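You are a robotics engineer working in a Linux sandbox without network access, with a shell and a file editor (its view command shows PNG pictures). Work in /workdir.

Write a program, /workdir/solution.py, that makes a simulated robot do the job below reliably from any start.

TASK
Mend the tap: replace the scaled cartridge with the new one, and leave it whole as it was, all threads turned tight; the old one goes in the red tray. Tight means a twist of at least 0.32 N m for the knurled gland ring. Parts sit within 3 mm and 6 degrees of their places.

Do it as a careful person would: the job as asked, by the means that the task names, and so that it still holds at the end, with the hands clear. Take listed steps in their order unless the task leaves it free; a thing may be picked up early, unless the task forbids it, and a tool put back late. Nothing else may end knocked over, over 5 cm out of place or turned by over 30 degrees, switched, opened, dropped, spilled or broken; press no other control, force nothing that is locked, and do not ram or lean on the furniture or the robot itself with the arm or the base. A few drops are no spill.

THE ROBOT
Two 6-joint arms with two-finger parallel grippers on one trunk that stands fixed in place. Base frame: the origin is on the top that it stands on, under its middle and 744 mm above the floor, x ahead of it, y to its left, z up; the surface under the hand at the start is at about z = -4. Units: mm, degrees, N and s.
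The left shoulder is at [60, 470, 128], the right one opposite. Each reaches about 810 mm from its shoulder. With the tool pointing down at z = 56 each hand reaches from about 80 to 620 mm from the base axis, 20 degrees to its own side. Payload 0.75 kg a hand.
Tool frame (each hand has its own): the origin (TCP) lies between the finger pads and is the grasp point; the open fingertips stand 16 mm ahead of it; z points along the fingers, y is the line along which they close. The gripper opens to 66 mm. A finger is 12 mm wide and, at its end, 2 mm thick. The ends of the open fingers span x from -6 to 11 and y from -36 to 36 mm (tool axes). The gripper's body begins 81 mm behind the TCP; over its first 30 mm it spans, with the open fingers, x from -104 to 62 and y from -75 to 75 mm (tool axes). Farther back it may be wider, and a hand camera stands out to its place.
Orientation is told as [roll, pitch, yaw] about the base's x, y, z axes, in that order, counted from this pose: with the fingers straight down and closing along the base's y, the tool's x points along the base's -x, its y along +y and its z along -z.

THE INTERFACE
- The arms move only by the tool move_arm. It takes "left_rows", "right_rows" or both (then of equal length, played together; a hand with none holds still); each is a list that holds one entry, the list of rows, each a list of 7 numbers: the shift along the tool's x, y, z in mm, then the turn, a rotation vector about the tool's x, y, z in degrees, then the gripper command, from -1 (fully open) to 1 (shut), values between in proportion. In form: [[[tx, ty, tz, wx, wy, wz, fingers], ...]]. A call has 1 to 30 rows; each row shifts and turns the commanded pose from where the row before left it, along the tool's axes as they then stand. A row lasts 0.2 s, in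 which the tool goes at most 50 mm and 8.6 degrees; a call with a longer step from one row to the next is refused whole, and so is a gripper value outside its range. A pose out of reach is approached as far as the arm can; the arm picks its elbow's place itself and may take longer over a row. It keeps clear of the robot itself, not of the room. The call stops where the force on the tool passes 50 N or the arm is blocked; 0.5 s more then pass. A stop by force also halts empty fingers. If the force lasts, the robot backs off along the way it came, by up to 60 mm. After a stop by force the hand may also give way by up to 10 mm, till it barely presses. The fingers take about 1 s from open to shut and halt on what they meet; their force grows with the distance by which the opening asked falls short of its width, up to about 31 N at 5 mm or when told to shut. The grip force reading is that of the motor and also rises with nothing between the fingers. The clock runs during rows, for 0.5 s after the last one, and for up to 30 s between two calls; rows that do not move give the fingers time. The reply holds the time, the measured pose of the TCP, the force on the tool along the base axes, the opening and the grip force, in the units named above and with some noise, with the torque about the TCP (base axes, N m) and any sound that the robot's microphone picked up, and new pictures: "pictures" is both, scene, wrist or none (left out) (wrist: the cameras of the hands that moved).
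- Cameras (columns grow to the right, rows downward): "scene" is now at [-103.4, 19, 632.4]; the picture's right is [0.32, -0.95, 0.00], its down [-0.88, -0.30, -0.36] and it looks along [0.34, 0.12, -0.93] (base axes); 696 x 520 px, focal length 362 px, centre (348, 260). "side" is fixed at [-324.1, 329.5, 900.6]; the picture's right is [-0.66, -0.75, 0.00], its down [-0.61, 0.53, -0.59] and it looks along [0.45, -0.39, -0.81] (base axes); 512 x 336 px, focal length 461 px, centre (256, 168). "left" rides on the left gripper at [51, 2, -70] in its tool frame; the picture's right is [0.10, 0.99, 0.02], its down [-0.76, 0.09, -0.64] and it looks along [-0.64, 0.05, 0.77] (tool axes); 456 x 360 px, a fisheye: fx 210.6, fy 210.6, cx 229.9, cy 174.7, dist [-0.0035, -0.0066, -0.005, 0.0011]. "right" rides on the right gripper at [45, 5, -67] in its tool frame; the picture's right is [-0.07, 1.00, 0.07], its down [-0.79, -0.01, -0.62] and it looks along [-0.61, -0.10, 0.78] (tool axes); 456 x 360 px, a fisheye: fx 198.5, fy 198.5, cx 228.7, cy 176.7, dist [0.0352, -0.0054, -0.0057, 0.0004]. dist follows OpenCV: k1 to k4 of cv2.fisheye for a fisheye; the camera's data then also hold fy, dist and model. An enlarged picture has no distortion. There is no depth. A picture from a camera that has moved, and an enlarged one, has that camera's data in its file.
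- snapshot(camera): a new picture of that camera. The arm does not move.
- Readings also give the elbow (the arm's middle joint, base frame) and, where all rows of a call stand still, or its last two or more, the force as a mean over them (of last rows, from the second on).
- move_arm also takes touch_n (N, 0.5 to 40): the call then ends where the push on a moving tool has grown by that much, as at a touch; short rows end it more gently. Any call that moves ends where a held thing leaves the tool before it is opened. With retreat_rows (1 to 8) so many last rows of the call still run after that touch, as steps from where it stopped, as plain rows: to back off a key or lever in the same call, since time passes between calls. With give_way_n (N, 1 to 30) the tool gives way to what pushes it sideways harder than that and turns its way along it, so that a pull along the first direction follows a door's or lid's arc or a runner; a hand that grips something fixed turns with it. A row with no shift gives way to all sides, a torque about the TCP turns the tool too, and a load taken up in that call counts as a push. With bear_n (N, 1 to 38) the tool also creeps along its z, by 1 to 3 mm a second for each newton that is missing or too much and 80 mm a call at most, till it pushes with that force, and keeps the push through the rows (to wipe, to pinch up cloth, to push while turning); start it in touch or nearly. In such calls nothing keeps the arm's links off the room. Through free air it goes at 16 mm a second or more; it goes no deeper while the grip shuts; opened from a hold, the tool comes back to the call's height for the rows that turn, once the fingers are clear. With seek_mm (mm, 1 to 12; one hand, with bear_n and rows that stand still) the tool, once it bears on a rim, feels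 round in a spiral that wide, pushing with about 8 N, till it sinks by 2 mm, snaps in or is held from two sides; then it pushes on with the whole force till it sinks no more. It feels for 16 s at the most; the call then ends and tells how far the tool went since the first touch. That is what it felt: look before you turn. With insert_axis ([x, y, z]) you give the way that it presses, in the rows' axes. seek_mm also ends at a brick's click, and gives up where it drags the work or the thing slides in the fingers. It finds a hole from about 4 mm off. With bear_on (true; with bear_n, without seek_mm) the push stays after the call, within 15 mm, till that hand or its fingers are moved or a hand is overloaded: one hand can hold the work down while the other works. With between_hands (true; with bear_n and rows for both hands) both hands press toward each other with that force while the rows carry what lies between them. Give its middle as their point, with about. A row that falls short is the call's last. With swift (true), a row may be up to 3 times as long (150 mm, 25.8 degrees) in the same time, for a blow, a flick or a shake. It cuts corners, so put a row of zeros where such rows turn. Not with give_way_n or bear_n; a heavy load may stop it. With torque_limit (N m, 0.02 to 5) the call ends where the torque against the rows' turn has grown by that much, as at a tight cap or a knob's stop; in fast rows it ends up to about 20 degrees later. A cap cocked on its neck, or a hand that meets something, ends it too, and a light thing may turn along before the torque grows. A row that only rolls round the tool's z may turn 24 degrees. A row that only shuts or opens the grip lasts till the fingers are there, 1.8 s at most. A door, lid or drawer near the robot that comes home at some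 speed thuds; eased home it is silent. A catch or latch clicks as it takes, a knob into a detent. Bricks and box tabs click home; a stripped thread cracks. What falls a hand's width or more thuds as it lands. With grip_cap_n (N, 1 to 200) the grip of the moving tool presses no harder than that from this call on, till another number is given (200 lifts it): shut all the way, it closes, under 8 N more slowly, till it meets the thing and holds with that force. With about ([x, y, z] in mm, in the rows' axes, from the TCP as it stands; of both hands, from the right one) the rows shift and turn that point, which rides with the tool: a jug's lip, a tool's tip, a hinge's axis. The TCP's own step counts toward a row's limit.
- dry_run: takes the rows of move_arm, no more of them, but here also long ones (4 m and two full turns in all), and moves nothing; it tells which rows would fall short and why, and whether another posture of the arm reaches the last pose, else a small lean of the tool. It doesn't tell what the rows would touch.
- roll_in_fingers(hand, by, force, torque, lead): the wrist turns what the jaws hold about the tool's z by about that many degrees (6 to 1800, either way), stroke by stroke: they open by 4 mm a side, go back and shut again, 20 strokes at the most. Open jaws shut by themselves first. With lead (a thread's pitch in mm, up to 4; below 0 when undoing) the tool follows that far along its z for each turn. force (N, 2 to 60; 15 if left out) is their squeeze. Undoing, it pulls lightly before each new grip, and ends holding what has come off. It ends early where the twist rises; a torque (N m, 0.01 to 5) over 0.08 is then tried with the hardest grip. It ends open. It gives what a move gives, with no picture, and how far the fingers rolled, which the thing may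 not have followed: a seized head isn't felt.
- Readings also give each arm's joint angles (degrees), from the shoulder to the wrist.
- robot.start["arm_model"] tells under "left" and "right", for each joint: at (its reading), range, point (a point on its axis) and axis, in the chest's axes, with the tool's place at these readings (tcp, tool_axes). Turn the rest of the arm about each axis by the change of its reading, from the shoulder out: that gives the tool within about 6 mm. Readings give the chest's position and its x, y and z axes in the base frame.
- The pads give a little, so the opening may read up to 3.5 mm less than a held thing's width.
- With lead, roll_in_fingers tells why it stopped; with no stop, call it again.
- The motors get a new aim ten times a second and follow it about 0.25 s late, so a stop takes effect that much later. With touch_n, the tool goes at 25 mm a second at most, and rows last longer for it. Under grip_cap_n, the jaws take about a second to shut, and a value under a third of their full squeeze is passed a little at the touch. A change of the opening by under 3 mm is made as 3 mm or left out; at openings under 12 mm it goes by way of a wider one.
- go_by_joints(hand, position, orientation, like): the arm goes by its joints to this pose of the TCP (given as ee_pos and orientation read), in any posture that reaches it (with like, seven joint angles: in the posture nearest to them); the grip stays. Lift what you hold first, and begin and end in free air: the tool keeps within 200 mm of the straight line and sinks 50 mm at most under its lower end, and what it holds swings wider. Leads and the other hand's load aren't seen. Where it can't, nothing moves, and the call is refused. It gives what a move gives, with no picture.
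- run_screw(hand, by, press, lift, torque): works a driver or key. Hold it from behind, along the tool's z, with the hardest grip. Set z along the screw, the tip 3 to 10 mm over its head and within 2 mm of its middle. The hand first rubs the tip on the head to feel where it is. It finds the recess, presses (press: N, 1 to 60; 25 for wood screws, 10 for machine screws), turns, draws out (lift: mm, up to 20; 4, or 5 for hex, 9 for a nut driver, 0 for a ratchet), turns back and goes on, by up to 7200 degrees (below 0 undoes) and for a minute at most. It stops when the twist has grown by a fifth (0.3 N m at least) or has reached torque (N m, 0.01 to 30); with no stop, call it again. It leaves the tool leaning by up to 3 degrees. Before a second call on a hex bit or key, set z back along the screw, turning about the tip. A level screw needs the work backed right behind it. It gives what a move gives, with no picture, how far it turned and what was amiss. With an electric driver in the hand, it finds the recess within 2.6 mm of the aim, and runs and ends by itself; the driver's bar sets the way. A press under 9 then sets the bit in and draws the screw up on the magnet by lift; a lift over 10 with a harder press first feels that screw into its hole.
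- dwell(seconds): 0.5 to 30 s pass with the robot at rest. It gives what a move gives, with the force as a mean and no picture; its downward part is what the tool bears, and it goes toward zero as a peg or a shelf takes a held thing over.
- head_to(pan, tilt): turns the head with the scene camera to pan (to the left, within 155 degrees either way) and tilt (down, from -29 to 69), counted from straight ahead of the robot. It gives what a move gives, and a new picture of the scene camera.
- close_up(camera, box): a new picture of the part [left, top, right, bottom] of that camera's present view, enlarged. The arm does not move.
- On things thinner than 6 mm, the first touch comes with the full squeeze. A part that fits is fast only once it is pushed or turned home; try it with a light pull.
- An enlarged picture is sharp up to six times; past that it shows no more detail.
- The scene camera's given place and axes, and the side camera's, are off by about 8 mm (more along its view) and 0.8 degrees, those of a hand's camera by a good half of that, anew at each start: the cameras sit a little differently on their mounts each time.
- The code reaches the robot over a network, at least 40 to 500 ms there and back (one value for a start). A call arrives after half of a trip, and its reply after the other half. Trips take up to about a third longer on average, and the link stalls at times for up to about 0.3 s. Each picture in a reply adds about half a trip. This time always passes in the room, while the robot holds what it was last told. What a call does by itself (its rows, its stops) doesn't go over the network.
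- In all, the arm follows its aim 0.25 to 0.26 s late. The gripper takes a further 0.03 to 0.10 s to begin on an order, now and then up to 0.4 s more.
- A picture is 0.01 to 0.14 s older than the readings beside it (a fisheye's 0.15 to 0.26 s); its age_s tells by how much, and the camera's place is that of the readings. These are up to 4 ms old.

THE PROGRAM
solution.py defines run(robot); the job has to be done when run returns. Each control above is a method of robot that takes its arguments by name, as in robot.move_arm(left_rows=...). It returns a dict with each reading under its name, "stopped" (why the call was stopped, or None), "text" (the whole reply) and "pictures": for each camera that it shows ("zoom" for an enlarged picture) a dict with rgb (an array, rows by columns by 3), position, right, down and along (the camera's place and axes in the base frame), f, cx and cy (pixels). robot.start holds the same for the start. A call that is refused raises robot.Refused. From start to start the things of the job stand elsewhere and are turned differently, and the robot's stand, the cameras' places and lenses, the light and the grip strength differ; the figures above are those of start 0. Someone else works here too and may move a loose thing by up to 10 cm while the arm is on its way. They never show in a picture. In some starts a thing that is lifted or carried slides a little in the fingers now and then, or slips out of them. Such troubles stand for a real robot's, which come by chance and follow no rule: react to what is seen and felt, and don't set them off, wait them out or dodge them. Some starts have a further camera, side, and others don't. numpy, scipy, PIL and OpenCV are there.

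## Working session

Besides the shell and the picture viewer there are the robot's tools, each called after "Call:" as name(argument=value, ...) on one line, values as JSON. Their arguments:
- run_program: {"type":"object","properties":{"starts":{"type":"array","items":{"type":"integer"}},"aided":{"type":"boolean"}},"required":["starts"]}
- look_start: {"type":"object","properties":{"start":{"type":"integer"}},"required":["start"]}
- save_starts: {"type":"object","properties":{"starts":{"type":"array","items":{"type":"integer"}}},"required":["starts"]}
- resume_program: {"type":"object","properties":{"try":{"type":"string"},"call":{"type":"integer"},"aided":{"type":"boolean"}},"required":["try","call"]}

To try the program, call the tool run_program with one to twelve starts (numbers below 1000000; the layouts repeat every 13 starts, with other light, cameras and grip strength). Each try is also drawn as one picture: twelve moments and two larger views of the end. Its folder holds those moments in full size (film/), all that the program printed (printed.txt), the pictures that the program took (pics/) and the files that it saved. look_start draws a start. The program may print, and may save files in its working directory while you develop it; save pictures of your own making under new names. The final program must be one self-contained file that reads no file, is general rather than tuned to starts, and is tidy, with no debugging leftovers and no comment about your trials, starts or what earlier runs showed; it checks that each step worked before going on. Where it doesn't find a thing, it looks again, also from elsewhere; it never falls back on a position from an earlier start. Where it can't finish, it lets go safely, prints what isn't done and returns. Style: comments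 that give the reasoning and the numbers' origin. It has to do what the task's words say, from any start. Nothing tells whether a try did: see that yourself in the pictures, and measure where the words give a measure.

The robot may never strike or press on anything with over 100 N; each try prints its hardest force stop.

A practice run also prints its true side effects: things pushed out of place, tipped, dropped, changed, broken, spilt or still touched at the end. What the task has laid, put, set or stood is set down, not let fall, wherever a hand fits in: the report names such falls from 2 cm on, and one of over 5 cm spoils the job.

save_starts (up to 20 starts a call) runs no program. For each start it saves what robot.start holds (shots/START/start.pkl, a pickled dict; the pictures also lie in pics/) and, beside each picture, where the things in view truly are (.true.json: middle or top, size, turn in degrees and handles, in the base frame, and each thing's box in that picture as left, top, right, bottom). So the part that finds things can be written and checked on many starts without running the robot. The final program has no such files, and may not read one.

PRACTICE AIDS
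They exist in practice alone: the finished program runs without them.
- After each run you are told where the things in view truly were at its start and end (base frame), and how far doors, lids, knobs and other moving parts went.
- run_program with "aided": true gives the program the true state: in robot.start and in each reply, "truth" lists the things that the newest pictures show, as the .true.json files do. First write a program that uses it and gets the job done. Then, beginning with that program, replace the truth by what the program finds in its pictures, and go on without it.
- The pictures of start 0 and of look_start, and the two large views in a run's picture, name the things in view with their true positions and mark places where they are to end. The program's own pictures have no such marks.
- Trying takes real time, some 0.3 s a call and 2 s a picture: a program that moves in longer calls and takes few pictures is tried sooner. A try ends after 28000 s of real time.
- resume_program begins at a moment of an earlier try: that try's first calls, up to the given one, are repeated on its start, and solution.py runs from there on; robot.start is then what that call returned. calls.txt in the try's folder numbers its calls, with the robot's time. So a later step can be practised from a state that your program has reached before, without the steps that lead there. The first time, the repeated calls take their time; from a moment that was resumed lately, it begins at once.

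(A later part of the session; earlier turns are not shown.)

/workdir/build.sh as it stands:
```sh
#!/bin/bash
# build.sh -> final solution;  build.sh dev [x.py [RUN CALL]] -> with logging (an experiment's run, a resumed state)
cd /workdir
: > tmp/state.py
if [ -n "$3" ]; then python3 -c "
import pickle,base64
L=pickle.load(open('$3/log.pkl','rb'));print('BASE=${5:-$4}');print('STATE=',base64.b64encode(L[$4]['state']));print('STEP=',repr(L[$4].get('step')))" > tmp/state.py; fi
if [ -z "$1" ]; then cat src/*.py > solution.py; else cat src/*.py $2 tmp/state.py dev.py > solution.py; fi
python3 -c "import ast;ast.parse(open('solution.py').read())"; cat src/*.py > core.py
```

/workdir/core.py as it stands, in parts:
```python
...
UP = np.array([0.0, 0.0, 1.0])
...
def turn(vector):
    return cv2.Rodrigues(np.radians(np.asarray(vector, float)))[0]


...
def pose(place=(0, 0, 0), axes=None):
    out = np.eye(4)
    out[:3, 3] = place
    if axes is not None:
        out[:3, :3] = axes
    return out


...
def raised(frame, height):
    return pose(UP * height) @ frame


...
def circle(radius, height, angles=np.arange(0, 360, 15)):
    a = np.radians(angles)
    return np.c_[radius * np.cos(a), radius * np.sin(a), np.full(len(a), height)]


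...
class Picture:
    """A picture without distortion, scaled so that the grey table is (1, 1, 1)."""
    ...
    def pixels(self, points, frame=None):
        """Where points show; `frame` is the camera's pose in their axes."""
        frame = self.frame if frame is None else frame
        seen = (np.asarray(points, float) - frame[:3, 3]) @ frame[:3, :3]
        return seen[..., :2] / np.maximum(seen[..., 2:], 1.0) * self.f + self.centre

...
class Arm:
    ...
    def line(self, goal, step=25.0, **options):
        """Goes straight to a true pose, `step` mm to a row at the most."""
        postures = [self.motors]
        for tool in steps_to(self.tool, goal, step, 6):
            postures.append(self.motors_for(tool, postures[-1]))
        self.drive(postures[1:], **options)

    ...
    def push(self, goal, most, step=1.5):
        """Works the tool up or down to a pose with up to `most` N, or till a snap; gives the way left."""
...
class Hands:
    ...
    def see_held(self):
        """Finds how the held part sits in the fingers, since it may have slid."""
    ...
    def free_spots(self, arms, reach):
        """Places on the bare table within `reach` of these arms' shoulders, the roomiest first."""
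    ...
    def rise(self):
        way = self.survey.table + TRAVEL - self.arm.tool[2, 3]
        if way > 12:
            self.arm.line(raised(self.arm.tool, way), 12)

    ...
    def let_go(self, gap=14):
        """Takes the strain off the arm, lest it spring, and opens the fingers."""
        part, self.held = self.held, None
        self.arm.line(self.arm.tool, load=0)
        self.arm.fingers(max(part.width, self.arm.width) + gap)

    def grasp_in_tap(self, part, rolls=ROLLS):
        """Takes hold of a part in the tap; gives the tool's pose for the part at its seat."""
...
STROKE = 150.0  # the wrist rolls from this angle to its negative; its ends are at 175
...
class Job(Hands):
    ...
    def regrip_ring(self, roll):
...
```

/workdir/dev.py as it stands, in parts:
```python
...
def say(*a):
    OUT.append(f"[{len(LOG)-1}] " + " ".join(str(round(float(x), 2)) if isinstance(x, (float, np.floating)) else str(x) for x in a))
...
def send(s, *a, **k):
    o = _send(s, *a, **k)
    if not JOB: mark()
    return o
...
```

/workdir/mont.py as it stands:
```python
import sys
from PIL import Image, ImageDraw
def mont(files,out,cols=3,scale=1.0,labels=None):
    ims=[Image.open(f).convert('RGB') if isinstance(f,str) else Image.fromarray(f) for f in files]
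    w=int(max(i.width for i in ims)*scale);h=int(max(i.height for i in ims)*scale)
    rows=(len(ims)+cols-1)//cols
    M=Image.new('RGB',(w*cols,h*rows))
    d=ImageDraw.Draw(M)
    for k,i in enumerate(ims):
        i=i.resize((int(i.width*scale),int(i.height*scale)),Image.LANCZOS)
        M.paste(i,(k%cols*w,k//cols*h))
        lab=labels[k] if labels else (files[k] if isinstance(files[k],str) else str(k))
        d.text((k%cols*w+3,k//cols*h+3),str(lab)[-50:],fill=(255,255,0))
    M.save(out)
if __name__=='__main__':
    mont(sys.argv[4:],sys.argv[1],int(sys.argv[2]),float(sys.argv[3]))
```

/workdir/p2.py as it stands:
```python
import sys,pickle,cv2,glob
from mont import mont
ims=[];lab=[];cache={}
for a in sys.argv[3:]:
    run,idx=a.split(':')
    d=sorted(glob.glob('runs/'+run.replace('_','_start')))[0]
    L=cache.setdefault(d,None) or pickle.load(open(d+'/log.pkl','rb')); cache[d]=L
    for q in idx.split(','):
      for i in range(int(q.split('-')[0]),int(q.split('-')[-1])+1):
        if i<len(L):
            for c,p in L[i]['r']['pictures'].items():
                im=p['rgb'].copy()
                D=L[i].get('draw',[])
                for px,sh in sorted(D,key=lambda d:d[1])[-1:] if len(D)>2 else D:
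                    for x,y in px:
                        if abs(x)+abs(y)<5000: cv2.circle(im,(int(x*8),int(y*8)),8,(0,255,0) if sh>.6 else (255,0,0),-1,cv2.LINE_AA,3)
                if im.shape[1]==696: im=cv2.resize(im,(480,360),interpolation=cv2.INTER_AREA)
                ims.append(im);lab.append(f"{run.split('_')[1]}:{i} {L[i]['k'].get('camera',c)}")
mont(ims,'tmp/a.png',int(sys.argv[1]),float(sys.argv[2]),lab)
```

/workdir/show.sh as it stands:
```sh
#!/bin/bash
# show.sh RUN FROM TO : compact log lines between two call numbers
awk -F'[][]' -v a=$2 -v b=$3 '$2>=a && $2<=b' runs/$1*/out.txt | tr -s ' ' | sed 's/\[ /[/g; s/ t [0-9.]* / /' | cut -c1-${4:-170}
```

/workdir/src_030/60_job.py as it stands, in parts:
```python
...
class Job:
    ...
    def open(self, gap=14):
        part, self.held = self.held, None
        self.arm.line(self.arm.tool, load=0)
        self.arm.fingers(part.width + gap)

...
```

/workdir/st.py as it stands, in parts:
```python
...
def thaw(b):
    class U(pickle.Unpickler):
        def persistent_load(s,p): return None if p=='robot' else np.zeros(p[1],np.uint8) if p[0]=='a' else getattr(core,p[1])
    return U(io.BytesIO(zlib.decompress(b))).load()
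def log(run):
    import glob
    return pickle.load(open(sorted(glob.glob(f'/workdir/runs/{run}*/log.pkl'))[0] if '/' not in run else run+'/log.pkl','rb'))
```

View /workdir/tmp/a.png

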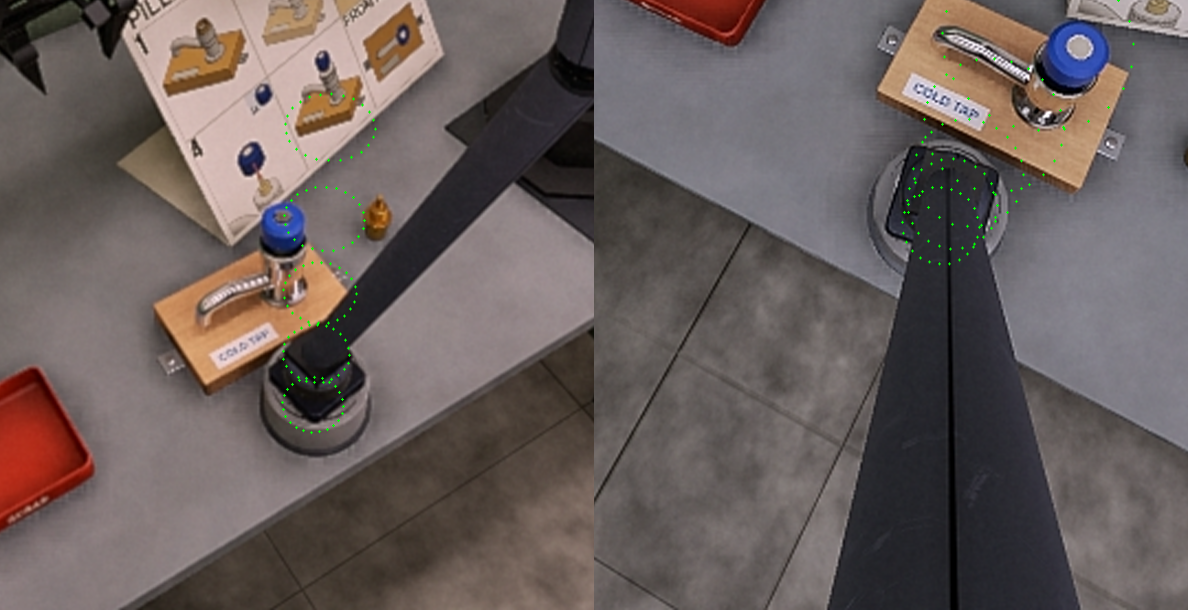

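```bash
cd /workdir && cat > q.py <<'E'
import glob,re,numpy as np
rows=[]
for f in sorted(glob.glob('runs/0[34]*/out.txt')):
    step=None; seq=None; lastyaw=None; prev=None
    for l in open(f):
        m=re.search(r'===== (\w+)',l)
        if m: step=m.group(1); seq=None
        if step!='undo_ring': continue
        m=re.match(r'\[(\d+)\]\s+[rl] t [\d.]+ \[(.*?)\] \[(.*?)\] F \[(.*?)\] Tz (\S+) w (\S+) (\S+)',l)
        if not m:
            if seq is not None and 'SEE' in l:
                if len(seq)>2: rows.append((f[5:17],seq))
                seq=None
            continue
        n=int(m.group(1)); z=float(m.group(2).split()[2]); yaw=float(m.group(3).split()[2]); F=float(m.group(4).split()[2]); sq=float(m.group(7))
        if seq is not None: seq.append((n,z,F))
        elif prev and prev[2]>25 and sq>25 and abs((yaw-prev[1]+180)%360-180)>60: seq=[(n,z,F)]
        prev=(z,yaw,sq)
st=[];fr=[];mid=[]
for name,seq in rows:
    a=np.array(seq); rise=a[:,1].max()-a[0,1]
    if rise>15: fr.append((a[1:8,2].min(), a[1:4,1].max()-a[0,1], a[1:5,1].max()-a[0,1]))
    elif rise<0.6: st.append((a[1:,2].min(),rise))
    else: mid.append((name,seq[0][0],round(rise,1),a[1:,2].min()))
st=np.array(st);fr=np.array(fr)
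print(len(st),'stuck F',np.percentile(st[:,0],[0,5,50,95,100]),'rise',np.percentile(st[:,1],[50,95,100]))
print(len(fr),'free F',np.percentile(fr[:,0],[0,5,50,95,100]),'rise3',np.percentile(fr[:,1],[0,5,50]),'rise4',np.percentile(fr[:,2],[0,5,50]))
for m in mid: print(m)
E
python3 q.py; grep -n -B8 -A3 "Tz -0\.[6-9]" runs/033_start130/out.txt | tr -s ' ' | cut -c1-170 | head -40
```

```text
97 stuck F [-28.5  -26.28 -19.7    2.22   3.9 ] rise [0.1  0.32 0.6 ]
73 free F [-12.   -11.44 -10.    -5.48  -1.3 ] rise3 [0.  0.  2.3] rise4 [0.  0.  3.3]
('031_start114', 113, np.float64(2.7), np.float64(-9.0))
('031_start114', 125, np.float64(2.5), np.float64(-7.0))
('032_start121', 104, np.float64(2.3), np.float64(-7.8))
('032_start124', 121, np.float64(1.5), np.float64(-17.5))
('032_start124', 134, np.float64(1.8), np.float64(-10.2))
('033_start125', 124, np.float64(3.0), np.float64(-9.7))
('033_start126', 111, np.float64(0.6), np.float64(-26.2))
('033_start131', 127, np.float64(2.0), np.float64(-8.4))
('036_start125', 97, np.float64(0.7), np.float64(-20.4))
('036_start125', 108, np.float64(1.3), np.float64(-21.5))
('043_start142', 107, np.float64(2.1), np.float64(-9.6))
('043_start143', 112, np.float64(0.7), np.float64(-17.2))
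('043_start144', 126, np.float64(2.9), np.float64(-7.8))
('043_start144', 139, np.float64(2.6), np.float64(-10.4))
('043_start145', 120, np.float64(2.8), np.float64(-8.6))
('043_start146', 111, np.float64(1.8), np.float64(-7.6))
('043_start150', 117, np.float64(1.9), np.float64(-8.5))
('048_start144', 127, np.float64(2.0), np.float64(-10.7))
('048_start144', 139, np.float64(3.1), np.float64(-8.8))
('048_start144', 152, np.float64(2.6), np.float64(-8.9))
('048_start144', 166, np.float64(2.0), np.float64(-10.6))
('048_start144', 178, np.float64(2.0), np.float64(-9.8))
('048_start144', 205, np.float64(2.5), np.float64(-10.7))
('048_start151', 98, np.float64(0.9), np.float64(-16.5))
('048_start151', 109, np.float64(0.8), np.float64(-19.2))
('048_start152', 119, np.float64(2.4), np.float64(-10.5))
('048_start152', 131, np.float64(2.4), np.float64(-7.2))
367-[383] r t 610.0 [115.1 -56.4 109.6] [ 0.1 -0.4 -125.7] F [ -1.9 -12. 0.4] Tz -0.01 w 45.9 31.5
368-[384] r t 618.6 [115.8 -56.3 108.3] [ -0.5 -0.3 -55.2] F [-0.2 -2.8 -0.5] Tz 0.12 w 45.9 31.5
369-[385] r t 619.5 [115.7 -56.3 108.2] [ -0.4 -0.3 -65.4] F [-0.1 -2.2 0.2] Tz 0.09 w 45.9 31.9
370-[386] SEE held ring share 0.66 moved [ 0.04 -0.03 0.35] [ 0.32 -0.67] centre [115.3 -56. 97.9] tilt 1.0 ([111.0, -55.0, 97.0], 0)
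371-[387] r t 621.2 [115.7 -56.3 108.2] [ -0.4 -0.3 -65.5] F [0.2 2.4 0.4] Tz 0.0 w 45.9 31.7
372-[388] r t 622.5 [115.5 -56. 108.2] [ -0.4 -0.2 -65.1] F [0.6 2.3 1.7] Tz 0.03 w 60.9 0.0
373-[389] r t 626.0 [115.7 -56.2 108.2] [ -0. -0.6 -126.7] F [-1.2 -1.3 0.9] Tz 0.03 w 60.9 0.1
374-[390] r t 627.5 [115.4 -56.2 108.2] [ -0. -0.6 -126. ] F [ -1.1 -11.7 -0.6] Tz 0.05 w 46.6 31.9
375:[391] r t 634.6 [115.6 -56.2 107.6] [ -0.5 0. -32.3] F [-1.2 -3.7 1.1] Tz -0.7 w 46.6 32.0 stopped in row 29 (right hand): the torque grew by the amount asked; the co
376-[392] SEE held ring share 0.64 moved [-0.26 0.05 -0.42] [0.58 0.19] centre [115.1 -56.1 96.9] tilt 0.2 ([111.0, -55.0, 96.0], 0)
377:[393] r t 636.3 [115.7 -56.2 107.6] [ -0.6 0.2 -31.9] F [ 0.5 14.2 -1.3] Tz -0.6 w 46.6 31.5
378-[394] r t 638.5 [115.6 -56.2 107.6] [ -0.6 0.3 -31.9] F [-0.8 -4.3 -2.9] Tz 0.02 w 61.5 0.0
379-[395] r t 641.7 [116.1 -57.4 107.9] [ -0. -0.7 -124.5] F [ 1.5 8.2 -3.2] Tz -0.03 w 61.5 0.0
380-[396] r t 642.8 [114.7 -56.5 111.4] [ -0.4 0.3 -124.4] F [ 2.3 17.7 0.9] Tz 0.0 w 61.5 0.2
```

```bash
cd /workdir && cat dev.py | head -120; cat ed.py; ls runs | tail -3
```

```text
# ---- DEV ONLY
import pickle, time, traceback, io, zlib, base64
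LOG = []
OUT = []
SV = []
JOB = []
BASE = globals().get('BASE', 0)
np.set_printoptions(precision=2, suppress=True, linewidth=200)
def say(*a):
    OUT.append(f"[{len(LOG)-1}] " + " ".join(str(round(float(x), 2)) if isinstance(x, (float, np.floating)) else str(x) for x in a))
def truth():
    for e in LOG[::-1]:
        if e['r'].get('truth'):
            return {t['name']: t for t in e['r']['truth'][::-1]}
    return {}
def saytruth():
    if truth(): say('TRUTH', *[f"{n.split()[0]}:{t.get('centre') or t.get('top')} y{t['yaw']:.0f} t{t.get('tilt')}".replace('.0','') for n, t in truth().items() if n not in ('leaflet','red tray')])
class P(pickle.Pickler):
    def persistent_id(s, o):
        if isinstance(o, Spy): return 'robot'
        if isinstance(o, np.ndarray) and o.size > 50000: return ('a', o.shape)
        if isinstance(o, type) and globals().get(o.__name__) is o and o.__module__ == Spy.__module__: return ('c', o.__name__)
def freeze():
    b = io.BytesIO(); P(b).dump(JOB[0] if JOB else SV[0]); return zlib.compress(b.getvalue())
def thaw(robot):
    class U(pickle.Unpickler):
        def persistent_load(s, p):
            return robot if p == 'robot' else np.zeros(p[1], np.uint8) if p[0] == 'a' else globals()[p[1]]
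    o = U(io.BytesIO(zlib.decompress(base64.b64decode(STATE)))).load()
    if isinstance(o, Survey): SV.append(o)
    else: JOB.append(o); SV.append(o.survey)
    return o
def mark(name=''):
    if SV: LOG[-1]['state'] = freeze()
    if name: say('=====', name); LOG[-1]['step'] = name
class Spy:
    def __init__(s, robot):
        s._r = robot; s.start = robot.start; s.Refused = robot.Refused
        LOG.extend([dict(n='none', k={}, r={'pictures': {}})] * BASE)
        LOG.append(dict(n='start', k={}, r=robot.start))
    def __getattr__(s, n):
        def f(**k):
            try: r = getattr(s._r, n)(**k)
            except s.Refused as e:
                say('REFUSED', n, e); raise
            LOG.append(dict(n=n, k=k, r=r))
            return r
        return f
_note = Arm.note
def note(s, reply):
    _note(s, reply)
    T = s.tool; e = Rotation.from_matrix(T[:3, :3] @ FINGERS_DOWN).as_euler('xyz', degrees=True)
    ex = [l for l in reply['text'].split('\n') if not l.startswith(('left_', 'right_', 'chest', 'head', 'clock', 'left joints', 'right joints', 'stops so far'))]
    say('   ', s.side[0], 't', reply['clock'], T[:3, 3].round(1), e.round(1), 'F', s.force, 'Tz', s.torque[2], 'w', s.width, s.squeeze, *ex)
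Arm.note = note
_send = Arm.send
def send(s, *a, **k):
    o = _send(s, *a, **k)
    if not JOB: mark()
    return o
Arm.send = send
_pinit = Picture.__init__
def pinit(s, data, frame):
    _pinit(s, data, frame); s.index = len(LOG) - 1
    if LOG:
        LOG[-1]['frame'] = frame
        if SV: LOG[-1].update(tap=SV[0].tap, scale=SV[0].scale, tools={k: a.tool for k, a in SV[0].arms.items()}, widths={k: a.width for k, a in SV[0].arms.items()}, told={k: a.told_mount for k, a in SV[0].arms.items()})
Picture.__init__ = pinit
_sinit = Survey.__init__
def sinit(s, *a):
    _sinit(s, *a); SV.append(s)
Survey.__init__ = sinit
_fe = fit_edges
def fit_edges(picture, image, edges_from, frame, *a, **k):
    o = _fe(picture, image, edges_from, frame, *a, **k)
    d = o[0] @ inverse(frame); who = traceback.extract_stack()[-2].name
    at = [0, 0, 100] if who == 'sight_tap' else [0, 0, 0]
    if who.startswith('sight'): say('   fit', who, 'share', o[2], 'moved', carry(d, at) - at, turn_vector(d))
    LOG[picture.index].setdefault('draw', []).append((picture.pixels(edges_from(o[0])[0], o[0]), o[2]))
    return o
_jf = Hands.fit
def jfit(s, part, guesses, shifts, camera=None):
    frames = [g[0] for g in guesses]; spreads = None if guesses[0][1] in (STANDING, LYING) else guesses[0][1]
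    o = _jf(s, part, guesses, shifts, camera); frame = max(frames, key=lambda f: f[:3, 2] @ o[0][:3, 2]) if not spreads else frames[0]
    d = inverse(frame) @ o[0]; key = {'the old cartridge': 'scaled', 'the new cartridge': 'new'}.get(part.name, part.name.split()[-1])
    t = [t for t in LOG[-1]['r'].get('truth') or [] if key in t['name']]
    say('   SEE', traceback.extract_stack()[-2].name[4:], key, 'share', o[1], 'moved', d[:3, 3], turn_vector(d)[:2], 'centre', carry(o[0], UP * part.height / 2).round(1), 'tilt %.1f' % np.degrees(np.arccos(min(1, o[0][2, 2]))), *[(t['centre'], t['tilt']) for t in t])
    LOG[-1]['see'] = (part.name, frame, o[0], o[1], list(spreads or STANDING), s.arm.side)
    return o
Hands.fit = jfit
_fi = Hands.feel_in
def fi(s, *a):
    n = len(LOG)
    try: _fi(s, *a)
    finally: say('FEEL', s.held.name, s.height(), len(LOG) - n)
Hands.feel_in = fi
_succeeds = succeeds
def succeeds(robot, job, step):
    names = [s.__name__ for _, s in STEPS] + ['withdraw']
    if names.index(step.__name__) < names.index(globals().get('STEP') or names[0]): return True
    def wrapped_step(job):
        mark(step.__name__)
        try: step(job)
        except Trouble as e:
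            say('TROUBLE', e, [f.name for f in traceback.extract_tb(e.__traceback__)][1:5]); print(len(LOG) - 1, step.__name__, end=' '); raise
        finally: saytruth()
    return _succeeds(robot, job, wrapped_step)
_jinit = Hands.__init__
def jinit(s, robot):
    if 'STATE' in globals():
        s.__dict__.update(thaw(robot).__dict__); JOB.clear()
        if hasattr(s, 'knob'):
            for k, p in zip(('knob', 'ring', 'old', 'new'), parts_at(s.survey.scale)):
                o = getattr(s, k); p.frame = o.frame; setattr(s, k, p)
                if s.held is o: s.held = p
        for a in s.arms.values(): a.__dict__.setdefault('last_sound', '')
    else: _jinit(s, robot)
    JOB.append(s)
def sub(f,a,b):
    f='/workdir/'+f; s=open(f).read(); assert s.count(a)==1,(f,s.count(a),a); open(f,'w').write(s.replace(a,b))
def cut(f,a,b,new):
    f='/workdir/'+f; s=open(f).read(); i=s.index(a); j=s.index(b,i); open(f,'w').write(s[:i]+new+s[j:])
H,J,A,S,P,T,PIC='src/60_hands.py','src/70_job.py','src/40_arm.py','src/50_survey.py','src/35_parts.py','src/30_tapfit.py','src/20_picture.py'
048_start158
048_start159
048_start160
```

```bash
cd /workdir && cp -r src src_048 && cat > x.py <<'E'
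def unscrew(self):
    self.grasp_in_tap(self.ring, [STROKE])
    arm = self.arm
    say('pull'); tool = arm.tool
    left = arm.push(raised(tool, 6), 11, 2)
    say('left', left)
    arm.line(tool, load=0)
    for d in (-4, -4, -4, 6, 6, 4, 4, 4, -6, -6, -6, -6):
        arm.send([arm.command @ pose(axes=turn(UP * d))])
    self.see_held()
    self.regrip_ring(STROKE)
    for d in (-4, -4, -4):
        arm.send([arm.command @ pose(axes=turn(UP * d))])
    self.see_held()
    self.let_go(); self.rise()
def undo_ring(self): unscrew(self)
STEPS = [('x', undo_ring)]
E
./build.sh dev x.py runs/048_start159 145
```

```text
(no output)
```

Call:
resume_program(try="048_start159", call=145, aided=true)

```text
start 159: the program ran to its end; ended at 280 s after 49 calls; force stops 0; side effects: none; picture: runs/049_start159/film.png
truly, at the start (base frame, mm): new cartridge middle [49.0, -226.0, 31.0], turned -108.0 degrees; knurled gland ring middle [119.0, -40.0, 99.0], turned -63.0 degrees; blue tap knob middle [119.0, -40.0, 130.0], turned -97.0 degrees; red tray top [80.0, 187.0, 4.0], turned -81.0 degrees; leaflet middle [324.0, -73.0, 126.0], turned -104.0 degrees
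truly, at the end (base frame, mm): new cartridge middle [49.0, -226.0, 31.0], turned -108.0 degrees; knurled gland ring middle [118.0, -39.0, 104.0], turned 80.0 degrees; blue tap knob middle [13.0, -138.0, 12.0], turned -81.0 degrees; scaled cartridge middle [119.0, -39.0, 101.0], turned -97.0 degrees; red tray top [80.0, 187.0, 4.0], turned -81.0 degrees; leaflet middle [324.0, -73.0, 126.0], turned -104.0 degrees; red tray middle [80.0, 187.0, 15.0], turned -81.0 degrees
The tap is mended.
```

```bash
cd /workdir && ./show.sh 049_start159 146 200 150
```

```text
[146] r [114.4 -37.6 185.6] [0.4 -0.4 -124. ] F [0.6 5. -1.8] Tz 0.03 w 65.9 0.1
[148] r [113.5 -36. 190.4] [0.4 -0.5 36.4] F [1.3 12.8 1.9] Tz 0.02 w 65.9 0.1
[149] r [111.6 -36.7 190.8] [0.1 0.5 -67.1] F [2.4 8.1 -0.5] Tz 0.04 w 65.9 0.1
[150] fit sight_tap share 1.0 moved [0.1 -0.41 0.62] [0.17 -0.08 -0.01]
[151] SEE in_tap ring share 0.77 moved [-0.15 0.03 6.59] [-0.06 -0.04] centre [112.4 -37.8 106.8] tilt 0.1 ([119.0, -40.0, 104.0], 0)
[152] r [112.7 -35.8 130.1] [0.3 1. -66.9] F [-0.5 2.9 6.3] Tz -0.04 w 65.9 0.1
[153] r [113.1 -36.4 120.9] [0.6 0.6 -66.8] F [1. 2.1 6.7] Tz 0.0 w 65.9 0.0
[154] r [111.8 -37.2 119. ] [0.1 0.5 -66.8] F [-0.8 3.2 5.1] Tz -0.03 w 65.9 0.1
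[155] r [112.2 -37.1 118.2] [0.1 0.4 -66.8] F [-2. -8.1 -0.2] Tz 0.01 w 65.9 0.0
[156] r [112.4 -37.5 116.1] [-0.1 0.1 -66.9] F [-1. -10.1 -0.8] Tz -0.01 w 65.9 0.0
[157] r [112.6 -37.6 115.6] [-0.1 -0. -66.9] F [-1.8 -9.8 0.2] Tz 0.04 w 45.4 32.9
[157] pull
[158] r [112.6 -37.1 117.4] [-0.1 -0. -66.9] F [-0.8 -11.8 -7.3] Tz 0.02 w 45.4 32.8
[159] r [112.8 -37.3 119. ] [-0.1 -0.1 -66.9] F [-1.3 -2.7 -8.4] Tz -0.02 w 45.4 33.1
[160] r [112.9 -37. 119.5] [-0.1 -0.2 -66.9] F [-0.3 -3.2 -9.3] Tz -0.03 w 45.4 33.0
[161] r [112.9 -37. 119.5] [-0.1 -0.2 -66.9] F [-0.3 5. -6.4] Tz -0.02 w 45.4 32.6
[162] r [113. -37. 120.8] [-0.1 -0.2 -66.9] F [0.4 -1.8 -9.4] Tz 0.01 w 45.4 32.7
[163] r [112.8 -37.1 122.1] [-0. -0. -66.9] F [0.6 8.2 -3.7] Tz 0.01 w 45.4 32.3
[163] left -0.49
[164] r [112. -36.1 115.6] [-0.2 -0.1 -66.8] F [-0.1 1.4 6. ] Tz 0.0 w 45.1 32.4
[165] r [111.8 -35.9 115.5] [-0.2 -0. -64. ] F [-2.2 1. 4. ] Tz -0.31 w 44.9 31.6
[166] r [111. -35.2 115.3] [-0.3 0.3 -60.5] F [-0.5 10.2 9.5] Tz -0.37 w 44.7 30.9
[167] r [111. -35.2 115.3] [-0.3 0.3 -57.3] F [-2.3 -1.3 3.3] Tz -0.52 w 44.8 30.9
[168] r [111.1 -35.1 115.2] [-0.2 0.3 -60.5] F [0.4 2.8 4.4] Tz 0.02 w 44.7 30.7
[169] r [111.4 -35. 115.2] [-0.2 0.3 -66.7] F [1.3 8.5 5.2] Tz 0.0 w 44.7 30.2
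[170] r [111.5 -34.9 115.2] [-0.2 0.3 -70.8] F [1.8 10.3 7.1] Tz 0.01 w 44.7 30.3
[171] r [111.8 -35. 115.3] [-0.2 0.2 -74.4] F [1.9 9.1 5.8] Tz 0.05 w 44.7 30.8
[172] r [112. -34.9 115.3] [-0.1 0.3 -78.6] F [0.3 8.5 5.1] Tz 0.05 w 44.7 30.0
[173] r [111.8 -34.9 115.3] [-0.2 0.3 -73.5] F [-0.2 2.9 6.6] Tz -0.03 w 44.7 30.4
[174] r [111.5 -35. 115.2] [-0.2 0.3 -67.7] F [-0.8 3. 7.9] Tz -0.12 w 44.7 30.8
[175] r [111.3 -35.2 115.3] [-0.2 0.3 -61.4] F [0.2 3.9 6.6] Tz -0.04 w 44.7 30.4
[176] r [111.4 -35.2 115.3] [-0.1 0.2 -55.7] F [-0.8 5.9 8.9] Tz -0.12 w 44.7 29.7
[177] SEE held ring share 0.52 moved [2.34 0.06 0.41] [0. -0.] centre [112.8 -37.2 107. ] tilt 0.2 ([119.0, -39.0, 104.0], 0)
[178] SEE held ring share 0.46 moved [3.37 0.26 -2.24] [0. 0.] centre [114.9 -39.9 104.7] tilt 0.2 ([119.0, -39.0, 104.0], 0)
[179] r [111.1 -34.7 115.6] [0. 0.1 -55.5] F [-0.8 -4.9 -3.7] Tz 0.03 w 44.7 30.5
[180] r [111.7 -34.3 115.6] [0.1 0.3 -55.6] F [-0.2 -7.6 -4.9] Tz 0.06 w 60.8 0.1
[181] r [111.6 -34.4 115.6] [0.1 0.3 -63.8] F [-1.4 -7.7 -5.4] Tz 0.05 w 60.8 0.1
[182] r [112.6 -36.5 114.3] [0.1 -0.2 -67. ] F [2.3 14. -2.1] Tz 0.02 w 60.8 0.1
[183] r [112.9 -36.7 114.6] [-0. -0.2 -67. ] F [1.9 15. -1.8] Tz 0.01 w 60.8 0.2
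[184] r [112.8 -38.6 115.3] [-0.1 0.1 -66.7] F [1.8 17.2 1.4] Tz -0.04 w 60.8 0.1
[185] r [113.1 -38.6 115.3] [0. 0.1 -66.7] F [2.2 11.8 -0.9] Tz 0.0 w 45.4 33.2
[186] r [113.2 -38.7 115.2] [0.1 -0. -63.5] F [2.7 17. 0.6] Tz -0.09 w 45.4 32.3
[187] r [113.1 -38.7 115.2] [0. 0. -59.2] F [1.7 15.9 0.6] Tz -0.03 w 45.4 32.6
[188] r [113.2 -38.7 115.3] [-0. 0.1 -54.9] F [-0.4 7.8 -0.7] Tz 0.03 w 45.4 32.9
[189] SEE held ring share 0.53 moved [-3.08 0.99 3.08] [1. 6.72] centre [112.1 -35.7 110. ] tilt 6.9 ([118.0, -39.0, 104.0], 0)
[190] r [113.2 -38.7 115.3] [-0. 0.2 -54.8] F [-0.4 1.2 -0.2] Tz -0.03 w 45.4 33.3
[191] r [113.7 -38.4 115.5] [0.2 0.2 -54.7] F [-0.1 0.4 -0.1] Tz -0.01 w 60.3 0.1
[192] r [114.3 -37.3 190.5] [0.6 0.4 -54.8] F [0.1 -0.8 -8.3] Tz 0.04 w 60.3 0.0
[192] TRUTH scaled:[119, -39, 101] y-97 t1 blue:[13, -138, 12] y-81 t0 knurled:[118, -39, 104] y80 t0 new:[49, -226, 31] y-108 t0
[192] ===== withdraw
[193] r [246. -346.3 331.1] [1.1 -0.8 34.2] F [-0.5 -0.1 -2.1] Tz -0.07 w 60.3 0.0
[194] r [270. -394.6 330.4] [1.3 -0.6 20.2] F [-6.2 -0.9 -7.8] Tz 0.05 w 60.3 0.1
[194] TRUTH scaled:[119, -39, 101] y-97 t1 blue:[13, -138, 12] y-81 t0 knurled:[118, -39, 104] y80 t0 new:[49, -226, 31] y-108 t0
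[194] survey [112.53 -37.81 2.78] 100.55 [-0.88 3.89 1.57 0.48 -0.22 -0.51] [0.4 -0.52 13.98 0.12 0. 0.12] [-0.53 -0.55 0.51 0.79 1.35 2.24] [0.42 -4.
[194] cpu 1.95
```

```bash
cd /workdir && cat > q.py <<'E'
import pickle,sys,glob
for d in sys.argv[1:]:
    L=pickle.load(open(d+'/log.pkl','rb')); last=None; li=0
    for i,e in enumerate(L):
        for t in e['r'].get('truth') or []:
            if t['name']=='leaflet':
                k=(t['centre'],t['yaw'])
                if k!=last: print(d,li,i,k,t.get('size')); last=k
                li=i
E
python3 q.py runs/048_start152 runs/04*_start139 runs/03*_start126 runs/03*_start113; grep "=====" runs/048_start152/out.txt | tr '\n' ' '
```

```text
runs/048_start152 0 2 ([283.0, -86.0, 122.0], -87.0) [401.0, 184.0, 253.0]
runs/048_start152 188 189 ([286.0, -86.0, 122.0], -88.0) [401.0, 184.0, 253.0]
runs/048_start152 190 191 ([291.0, -86.0, 122.0], -89.0) [401.0, 184.0, 253.0]
runs/048_start152 195 196 ([292.0, -86.0, 122.0], -89.0) [401.0, 184.0, 253.0]
runs/048_start152 196 197 ([293.0, -86.0, 122.0], -89.0) [401.0, 184.0, 253.0]
runs/048_start152 416 417 ([300.0, -87.0, 122.0], -91.0) [401.0, 184.0, 253.0]
runs/048_start152 417 418 ([302.0, -87.0, 122.0], -92.0) [401.0, 184.0, 253.0]
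runs/048_start152 418 419 ([303.0, -87.0, 122.0], -92.0) [401.0, 184.0, 253.0]
runs/043_start139 0 3 ([283.0, -86.0, 122.0], -87.0) [401.0, 184.0, 253.0]
runs/033_start126 0 2 ([283.0, -86.0, 122.0], -87.0) [401.0, 184.0, 253.0]
runs/033_start126 140 141 ([294.0, -109.0, 122.0], -90.0) [401.0, 184.0, 253.0]
runs/033_start126 153 154 ([294.0, -111.0, 122.0], -90.0) [401.0, 184.0, 253.0]
runs/036_start126 0 2 ([283.0, -86.0, 122.0], -87.0) [401.0, 184.0, 253.0]
runs/030_start113 0 3 ([283.0, -86.0, 122.0], -87.0) [401.0, 184.0, 253.0]
runs/030_start113 128 129 ([301.0, -112.0, 122.0], -91.0) [401.0, 184.0, 253.0]
runs/030_start113 137 138 ([300.0, -113.0, 122.0], -91.0) [401.0, 184.0, 253.0]
runs/031_start113 0 3 ([283.0, -86.0, 122.0], -87.0) [401.0, 184.0, 253.0]
runs/031_start113 141 142 ([302.0, -105.0, 122.0], -92.0) [401.0, 184.0, 253.0]
runs/032_start113 0 3 ([283.0, -86.0, 122.0], -87.0) [401.0, 184.0, 253.0]
runs/032_start113 73 74 ([313.0, -87.0, 122.0], -95.0) [401.0, 184.0, 253.0]
runs/032_start113 75 76 ([318.0, -88.0, 122.0], -96.0) [401.0, 184.0, 253.0]
runs/032_start113 77 78 ([318.0, -88.0, 122.0], -97.0) [401.0, 184.0, 253.0]
runs/032_start113 78 79 ([319.0, -88.0, 122.0], -97.0) [401.0, 184.0, 253.0]
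runs/032_start113 80 81 ([319.0, -89.0, 122.0], -97.0) [401.0, 184.0, 253.0]
[0] ===== look_round [23] ===== pull_knob [65] ===== undo_ring [202] ===== bin_old [344] ===== insert_new [405] ===== screw_ring [511] ===== push_knob [568] ===== check_tray [570] ===== withdraw 
```

```bash
cd /workdir && ./show.sh 048_start152 160 202 130 | grep -v TRUTH; ./show.sh 048_start152 405 421 130; python3 - <<'E'
import pickle
L=pickle.load(open('/workdir/runs/048_start152/log.pkl','rb'))
for i in (189,197,419): print(L[i]['r']['left_joint angles'],L[i]['r']['left_elbow'])
for i in range(165,187):
    if L[i]['n']=='dry_run': print(i,L[i]['r']['text'][:160].replace('\n',' '))
E
rm -f tmp/a.png; python3 p2.py 2 1 048_152:160-187,406
```

```text
[160] l [99.6 115.9 129.4] [-0.2 -0.6 65.7] F [-1.3 2.1 -5.8] Tz 0.0 w 43.6 32.6
[161] l [100.1 115.4 130.1] [-0.3 -0.6 65.7] F [0.3 1.7 -7.7] Tz -0.01 w 43.6 32.9
[162] l [99.1 116.1 177.4] [0.2 -1.3 65.2] F [-1. 0.7 -9.6] Tz -0.01 w 43.6 33.3
[163] SEE held ring share 0.83 moved [-1.17 -0.11 -1.37] [0. -0.] centre [99. 115.9 165.6] tilt 1.3 ([93.0, 119.0, 164.0], 1)
[187] l [256.7 185.6 181.1] [-0.4 0.3 -95.1] F [4. -7.4 -1.7] Tz 0.0 w 43.6 32.7
[189] l [259.2 183.7 39.8] [0.3 -0.4 -95.5] F [0.8 -2.5 8.5] Tz -0.22 w 43.6 32.5
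[190] SEE held ring share 0.9 moved [0.07 -0.03 -0.19] [0. -0.] centre [259.2 184. 27.9] tilt 0.5 ([252.0, 186.0, 25.0], 0)
[191] l [257.6 183.4 24.1] [-0.1 -0.2 -95.7] F [-1.7 0.1 6.9] Tz -0.22 w 43.6 32.8
[192] l [257.8 183.5 23.8] [0.1 -0.2 -95.5] F [2.8 -8.1 3.2] Tz -0.14 w 43.6 33.1
[193] l [257.2 184.3 22.4] [0.1 -0.2 -95.4] F [0.4 -4.4 3.6] Tz -0.15 w 43.6 33.1
[194] l [257.7 184.1 21.7] [0.2 -0.2 -95.7] F [-3.1 0.8 6.3] Tz -0.19 w 43.6 33.6
[195] l [257.9 183.9 21.2] [0.3 -0.4 -95.6] F [-0.5 -4.2 8. ] Tz -0.22 w 43.6 33.0
[196] l [257.1 184.7 18.6] [-0.1 -0.1 -95.5] F [-3.5 2.7 4.8] Tz -0.25 w 43.6 32.9
[197] l [258.1 184.1 18. ] [0.2 -0.4 -95.1] F [2.3 -7.4 8.1] Tz -0.03 w 43.6 33.2
[198] l [258. 184.2 18.1] [0.2 -0.3 -95.1] F [-4.5 5.1 6.1] Tz -0.06 w 43.6 32.9
[199] l [258. 184.2 18.1] [0.2 -0.3 -95.1] F [-4.3 3.4 10.1] Tz -0.05 w 43.6 32.8
[200] l [258. 184.1 17.9] [0.2 -0.3 -95.1] F [0.2 -1. 1.5] Tz -0.09 w 43.6 33.0
[201] l [257.9 184.1 17.9] [0.2 -0.3 -95.1] F [-1.4 3.3 -0.8] Tz -0.14 w 58.4 0.1
[202] l [255.9 184.9 182. ] [-0.1 -0.1 -95. ] F [-0.6 0. -10.8] Tz 0.05 w 58.4 0.2
[202] ===== bin_old
[405] l [99.4 111.9 181.4] [0. 0. -83.8] F [-1.1 -0.1 -9.3] Tz 0.04 w 40.3 0.0
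[405] TRUTH scaled:[246, 367, 30] y-100 t0 blue:[-12, 193, 7] y-125 t0 knurled:[250, 186, 3] y-16 t0 new:[93, 119, 94] y-126 t0
[405] ===== screw_ring
[406] l [269.8 392.5 336.5] [-0.3 -1.6 -19.8] F [9.4 -5.6 11.3] Tz 0.05 w 40.3 0.2
[408] SEE loose ring share 0.74 moved [-3.26 -3.25 -0.1 ] [-0.06 0.21] centre [254.8 182.8 6.2] tilt 0.2 ([250.0, 186.0, 3.0], 0)
[410] l [269.9 392.7 336.5] [-0.3 -1.6 -19.8] F [9. -3.9 8.6] Tz -0.02 w 66.0 0.1
[412] l [253.7 183.7 183.9] [0.1 -0.2 -86.1] F [1.9 -1.9 7.8] Tz 0.1 w 66.0 0.0
[413] l [255.2 182.4 95.8] [-0. 0. -85.5] F [1.1 -2.3 6.9] Tz -0.02 w 66.0 0.0
[414] SEE loose ring share 0.83 moved [-0.85 1.9 0.22] [-0.24 0.01] centre [256.6 183.7 6.5] tilt 0.2 ([250.0, 186.0, 3.0], 0)
[415] l [256.9 184. 47.5] [0.1 -0.2 -86. ] F [0.8 -3.4 6.4] Tz 0.0 w 66.0 0.1
[416] SEE loose ring share 0.84 moved [-0.47 0.35 -0.07] [0.12 -0.13] centre [256.9 184.3 6.2] tilt 0.2 ([250.0, 186.0, 3.0], 0)
[417] l [256.9 182.7 22.1] [0.2 -0.4 -86.4] F [-3.3 1.3 6.7] Tz -0.16 w 66.0 0.0
[418] l [257.3 182.4 16. ] [0. -0.4 -86.2] F [-2.7 1. 5.7] Tz -0.24 w 66.0 0.1
[419] l [257.5 183.4 15.9] [0.2 -0.1 -86. ] F [1. -3.3 0.4] Tz -0.14 w 66.0 0.2
[420] SEE loose ring share 0.86 moved [0.14 0.55 0.09] [0.2 -0.3] centre [257.5 184.2 6.4] tilt 0.4 ([250.0, 186.0, 3.0], 0)
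[421] l [257.5 183.5 15.8] [0.1 -0.2 -86. ] F [7. -11. 4.5] Tz -0.16 w 44.2 32.6
[56.2, 9.4, 0.0, 117.4, -3.2, 55.3, -40.8] [119.9, 381.2, 414.1]
[56.4, 11.9, 0.0, 119.0, -3.2, 51.3, -40.2] [125.9, 370.0, 409.0]
[56.6, 12.4, 0.0, 118.9, -3.5, 51.1, -30.7] [126.9, 368.1, 408.0]
165 left hand would fall short: row 4, 5, 6 (row 4: the arm would meet the robot's body; short by 11.0 mm and 12.0 degrees; another posture of the arm reaches the l
166 left hand would fall short: row 4, 5, 6 (row 4: the arm would meet the robot's body; short by 21.0 mm and 28.0 degrees; another posture of the arm reaches the l
167 left hand would fall short: row 4, 5, 6 (row 4: the arm would meet the robot's body; short by 5.0 mm and 6.0 degrees; no clear posture reaches the last pose fro
168 left hand would fall short: row 5, 6, 7 (row 5: the arm would meet the robot's body; short by 26.0 mm and 35.0 degrees; another posture of the arm reaches the l
169 left hand would fall short: row 4, 5 (row 4: the arm would meet the robot's body; short by 70.0 mm and 0.0 degrees; no clear posture reaches the last pose from 
170 left hand would fall short: row 5, 6, 7 (row 5: the arm would meet the robot's body; short by 30.0 mm and 43.0 degrees; another posture of the arm reaches the l
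171 left hand would fall short: row 4, 5 (row 4: the arm would meet the robot's body; short by 13.0 mm and 0.0 degrees; no clear posture reaches the last pose from 
172 left hand would fall short: row 4, 5, 6, 7 (row 4: the arm would meet the robot's body; short by 5.0 mm and 8.0 degrees; another posture of the arm reaches the 
173 left hand would fall short: row 5 (row 5: the arm would meet the robot's body; short by 33.0 mm and 0.0 degrees; no clear posture reaches the last pose from her
174 left hand would fall short: row 4, 5, 6, 7 (row 4: the arm would meet the robot's body; short by 9.0 mm and 14.0 degrees; another posture of the arm reaches the
175 left hand would fall short: row 5, 6, 7, 8 (row 5: the arm would meet the robot's body; short by 17.0 mm and 28.0 degrees; another posture of the arm reaches th
176 left hand would fall short: row 5, 6, 7, 8 (row 5: the arm would meet the robot's body; short by 20.0 mm and 35.0 degrees; another posture of the arm reaches th
177 left hand would fall short: row 5, 6, 7, 8 (row 5: the arm would meet the robot's body; short by 23.0 mm and 41.0 degrees; another posture of the arm reaches th
178 left hand would fall short: row 4, 5, 6, 7, 8 (row 4: the arm would meet the robot's body; short by 2.0 mm and 4.0 degrees; another posture of the arm reaches t
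179 left hand would fall short: row 5, 6, 7, 8, 9 (row 5: the arm would meet the robot's body; short by 11.0 mm and 22.0 degrees; another posture of the arm reaches
180 left hand would fall short: row 5, 6, 7, 8, 9 (row 5: the arm would meet the robot's body; short by 14.0 mm and 28.0 degrees; another posture of the arm reaches
181 left hand would fall short: row 5, 6, 7, 8, 9 (row 5: the arm would meet the robot's body; short by 15.0 mm and 33.0 degrees; another posture of the arm reaches
182 left hand would fall short: row 5, 6, 7, 8, 9 (row 5: the arm would meet the robot's body; short by 17.0 mm and 37.0 degrees; another posture of the arm reaches
183 left hand would fall short: row 5, 6, 7, 8, 9, 10 (row 5: the arm would meet the robot's body; short by 7.0 mm and 15.0 degrees; another posture of the arm reac
184 left hand would fall short: row 5, 6, 7, 8, 9, 10 (row 5: the arm would meet the robot's body; short by 5.0 mm and 12.0 degrees; another posture of the arm reac
185 left hand would fall short: row 5, 6, 7, 8, 9, 10 (row 5: the arm would meet the robot's body; short by 6.0 mm and 13.0 degrees; another posture of the arm reac
186 every row is in reach
```

View /workdir/tmp/a.png

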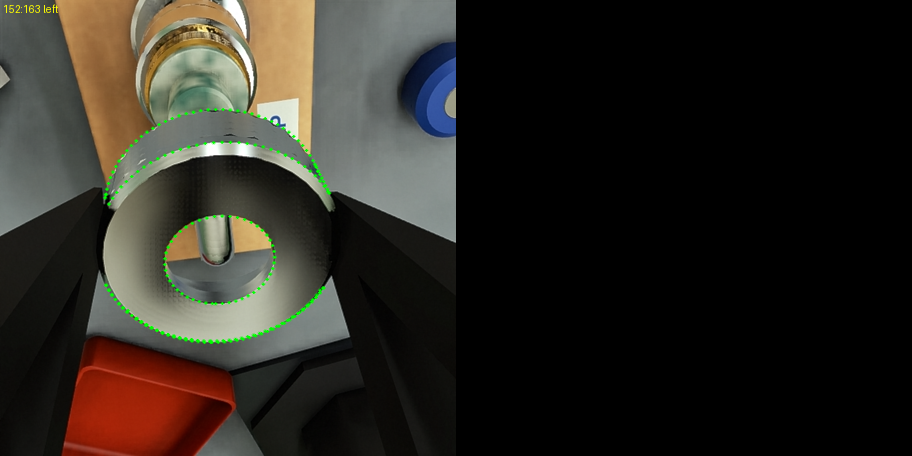

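```bash
cd /workdir && cat st.py; sed -n 1,200p src/50_survey.py
```

```text
import pickle,io,zlib,numpy as np,core
from core import *
np.set_printoptions(precision=2,suppress=True,linewidth=200)
def thaw(b):
    class U(pickle.Unpickler):
        def persistent_load(s,p): return None if p=='robot' else np.zeros(p[1],np.uint8) if p[0]=='a' else getattr(core,p[1])
    return U(io.BytesIO(zlib.decompress(b))).load()
def log(run):
    import glob
    return pickle.load(open(sorted(glob.glob(f'/workdir/runs/{run}*/log.pkl'))[0] if '/' not in run else run+'/log.pkl','rb'))
# ---------------------------------------------------------------- the survey

class Survey:
    """Finds together where the tap is and how the arms and the cameras are off.

    The tap is screwed down, so each picture of its block gives a camera's true
    pose. Joint offsets and a camera's seat on its bracket explain these poses
    to about 0.3 mm and 0.1 degrees.
    """

    # How far each unknown may be off: the tap's x, y, z, yaw and scale (%); a
    # camera's shift and turn in its own axes; an arm's joint offsets.
    SPREADS = {"tap": [50, 50, 7, 30, 3], "scene": [7, 7, 15, 0.7, 0.7, 0.7],
               "left": [5, 5, 9, 0.4, 0.4, 0.4, 0.8, 0.8, 0.8, 3, 2, 2],
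               "right": [5, 5, 9, 0.4, 0.4, 0.4, 0.8, 0.8, 0.8, 3, 2, 2]}

    def __init__(self, robot, arms):
        self.robot, self.arms = robot, arms
        self.first_guess = self.tap = pose(UP * -4.0)  # the table is at about -4
        self.scale, self.scene_seat = 1.0, np.eye(4)
        self.spreads = np.concatenate(list(self.SPREADS.values()))
        self.unknowns = np.zeros(len(self.spreads))
        self.sightings = []
        self.head = robot.start["pictures"]["scene"]

    @property
    def table(self):
        return self.tap[2, 3]

    def on_tap(self, points):
        return carry(self.tap, np.asarray(points, float) * self.scale)

    def from_tap(self, frame):
        """A pose in the frame and at the scale of the tap's model."""
        out = inverse(self.tap) @ frame
        out[:3, 3] /= self.scale
        return out

    def adopt(self, unknowns):
        self.unknowns = unknowns
        tap, scene, left, right = np.split(unknowns, [5, 11, 23])
        self.tap = self.first_guess @ pose(tap[:3], turn(UP * tap[3]))
        self.scale = 1 + tap[4] / 100
        self.scene_seat = nudge(scene)
        for arm, own in ((self.arms["left"], left), (self.arms["right"], right)):
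            arm.mount, arm.offsets = arm.told_mount @ nudge(own[:6]), own[6:]

    def camera(self, name, state=None):
        """A camera's true pose, now or in an earlier state of the head or the motors."""
        if name == "scene":
            return (told_frame(self.head) if state is None else state) @ self.scene_seat
        arm = self.arms[name]
        return arm.chain((arm.motors if state is None else state) + arm.offsets)[0] @ arm.mount

    def misses(self, unknowns):
        self.adopt(unknowns)
        out = [unknowns / self.spreads]
        for name, state, seen, weight in self.sightings:
            expected = self.arms[name].mount if state is None else self.from_tap(self.camera(name, state))
            off = expected @ inverse(seen)
            out.append(weight @ np.r_[off[:3, 3], turn_vector(off)])
        return np.concatenate(out)

    def add(self, name, state, fit, doubt):
        """Takes in a fit of edges, if it is good; `doubt` is what the model leaves over."""
        seen, information, share = fit
        if share < 0.7:
            return False
        spread = np.linalg.inv(information) + np.diag(np.repeat(doubt, 3)) ** 2
        self.sightings.append((name, state, seen, np.linalg.cholesky(np.linalg.inv(spread)).T))
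        self.adopt(least_squares(self.misses, self.unknowns, x_scale=self.spreads,
                                 loss="soft_l1", f_scale=3, max_nfev=20, ftol=1e-4).x)
        return True

    def overview(self, pan):
        self.head = self.robot.head_to(pan=pan, tilt=68)["pictures"]["scene"]
        return Picture(self.head, self.camera("scene"))

    def close_up(self, name, points):
        """An enlarged picture that takes in these points."""
        frame = self.camera(name)
        seen = carry(inverse(frame), points)
        flat = np.clip(seen[:, :2] / np.maximum(seen[:, 2:], 1), -1.3, 1.3)
        window = np.array([flat.min(0), flat.max(0)])
        lens = self.head if name == "scene" else self.arms[name].lens
        box = window
        if name != "scene":
            # The robot shows what spans the box's corners once the fisheye's
            # bend (radius = angle, near enough) is taken out.
            box = np.arctan(window)
            for _ in range(12):
                corners = corners_of(*box.T)
                corners = unit(corners) * np.tan(np.minimum(length(corners), 1.3))[:, None]
                box = box + 0.25 * (window - [corners.min(0), corners.max(0)]).clip(-0.3, 0.3)
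        size = np.array(lens["rgb"].shape[1::-1])
        box = box * lens["f"] + [lens["cx"], lens["cy"]]
        low = np.clip(box[0], 0, size - 24)
        high = np.clip(box[1], low + 24, size)
        data = self.robot.close_up(camera=name, box=[int(v) for v in (*low, *high)])["pictures"]["zoom"]
        return Picture(data, frame)

    def sight(self, name, with_knob=False, rough=False):
        """Looks at the block and, if its edges fit, adds what that tells."""
        margin = 35 if rough else 10
        outline = [[x, y, z] for x in (BLOCK_X[0] - margin, BLOCK_X[1] + margin)
                   for y in (BLOCK_Y[0] - margin, BLOCK_Y[1] + margin) for z in (0, BLOCK_TOP)]
        picture = self.close_up(name, self.on_tap(np.vstack([outline, PILLAR]) if with_knob else outline))
        guess = self.from_tap(picture.frame)
        if rough:
            guess = aim_at_block(picture, guess)
        reaches = (30, 20, 12, 6, 3) if rough else (12, 6, 3)
        state = told_frame(self.head) if name == "scene" else self.arms[name].motors
        return self.add(name, state, sight_tap(picture, guess, with_knob, reaches, picture.black()), [0.25, 0.1])

    def find_tap(self):
        """Begins the survey with the head's camera, which turns aside for another look if need be."""
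        self.sightings = []
        for pan in (0, -30, 30):
            for guess in tap_guesses(self.overview(pan), self.table):
                for yaw in (0, 10, -10):
                    self.first_guess = guess @ pose(axes=turn(UP * yaw))
                    self.adopt(np.zeros(len(self.spreads)))
                    if self.sight("scene", with_knob=True, rough=True):
                        if pan:
                            self.overview(0)
                        return
        raise Trouble("the tap is nowhere to be seen")

    def sight_fingers(self, arm, share):
        picture = self.close_up(arm.side, carry(arm.tool, grid([-20, 25], [-42, 42], [0, 30])))
        fit = sight_fingers(picture, arm.mount, arm.width)
        return fit[2] > share and self.add(arm.side, None, fit, [0.2, 2])
```

```bash
cd /workdir && cat > spots.py <<'E'
import sys,cv2
from st import *
from mont import mont
ims=[];lab=[]
for a in sys.argv[1:]:
    L=log(a)
    i0=[i for i,e in enumerate(L) if e.get('step')=='undo_ring'][0]
    job=thaw(L[i0]['state'])
    i=[i for i in range(i0,i0+9) if L[i]['k'].get('camera')=='scene'][0]
    pic=Picture(L[i]['r']['pictures']['zoom'],L[i]['frame'])
    job.table_view=lambda *a:pic
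    sp=job.free_spots([job.arm],400)
    im=L[i]['r']['pictures']['zoom']['rgb'].copy()
    for k,s in enumerate(sp):
        x,y=pic.pixels(s[None])[0]; cv2.circle(im,(int(x),int(y)),3,(255,0,0),-1); cv2.putText(im,str(k),(int(x)+3,int(y)),0,0.5,(0,0,255),1)
    print(a,[tuple(int(v) for v in s[:2]) for s in sp]); ims.append(im); lab.append(a)
mont(ims,'tmp/a.png',2,1,lab)
E
rm -f tmp/a.png; python3 spots.py 048_start152 043_start139
```

```text
048_start152 [(20, 284), (-38, 114), (50, 280), (32, 256), (-6, 268), (258, 186)]
043_start139 [(20, 284), (-42, 110), (-8, 272), (258, 192), (242, 218), (236, 168)]
```

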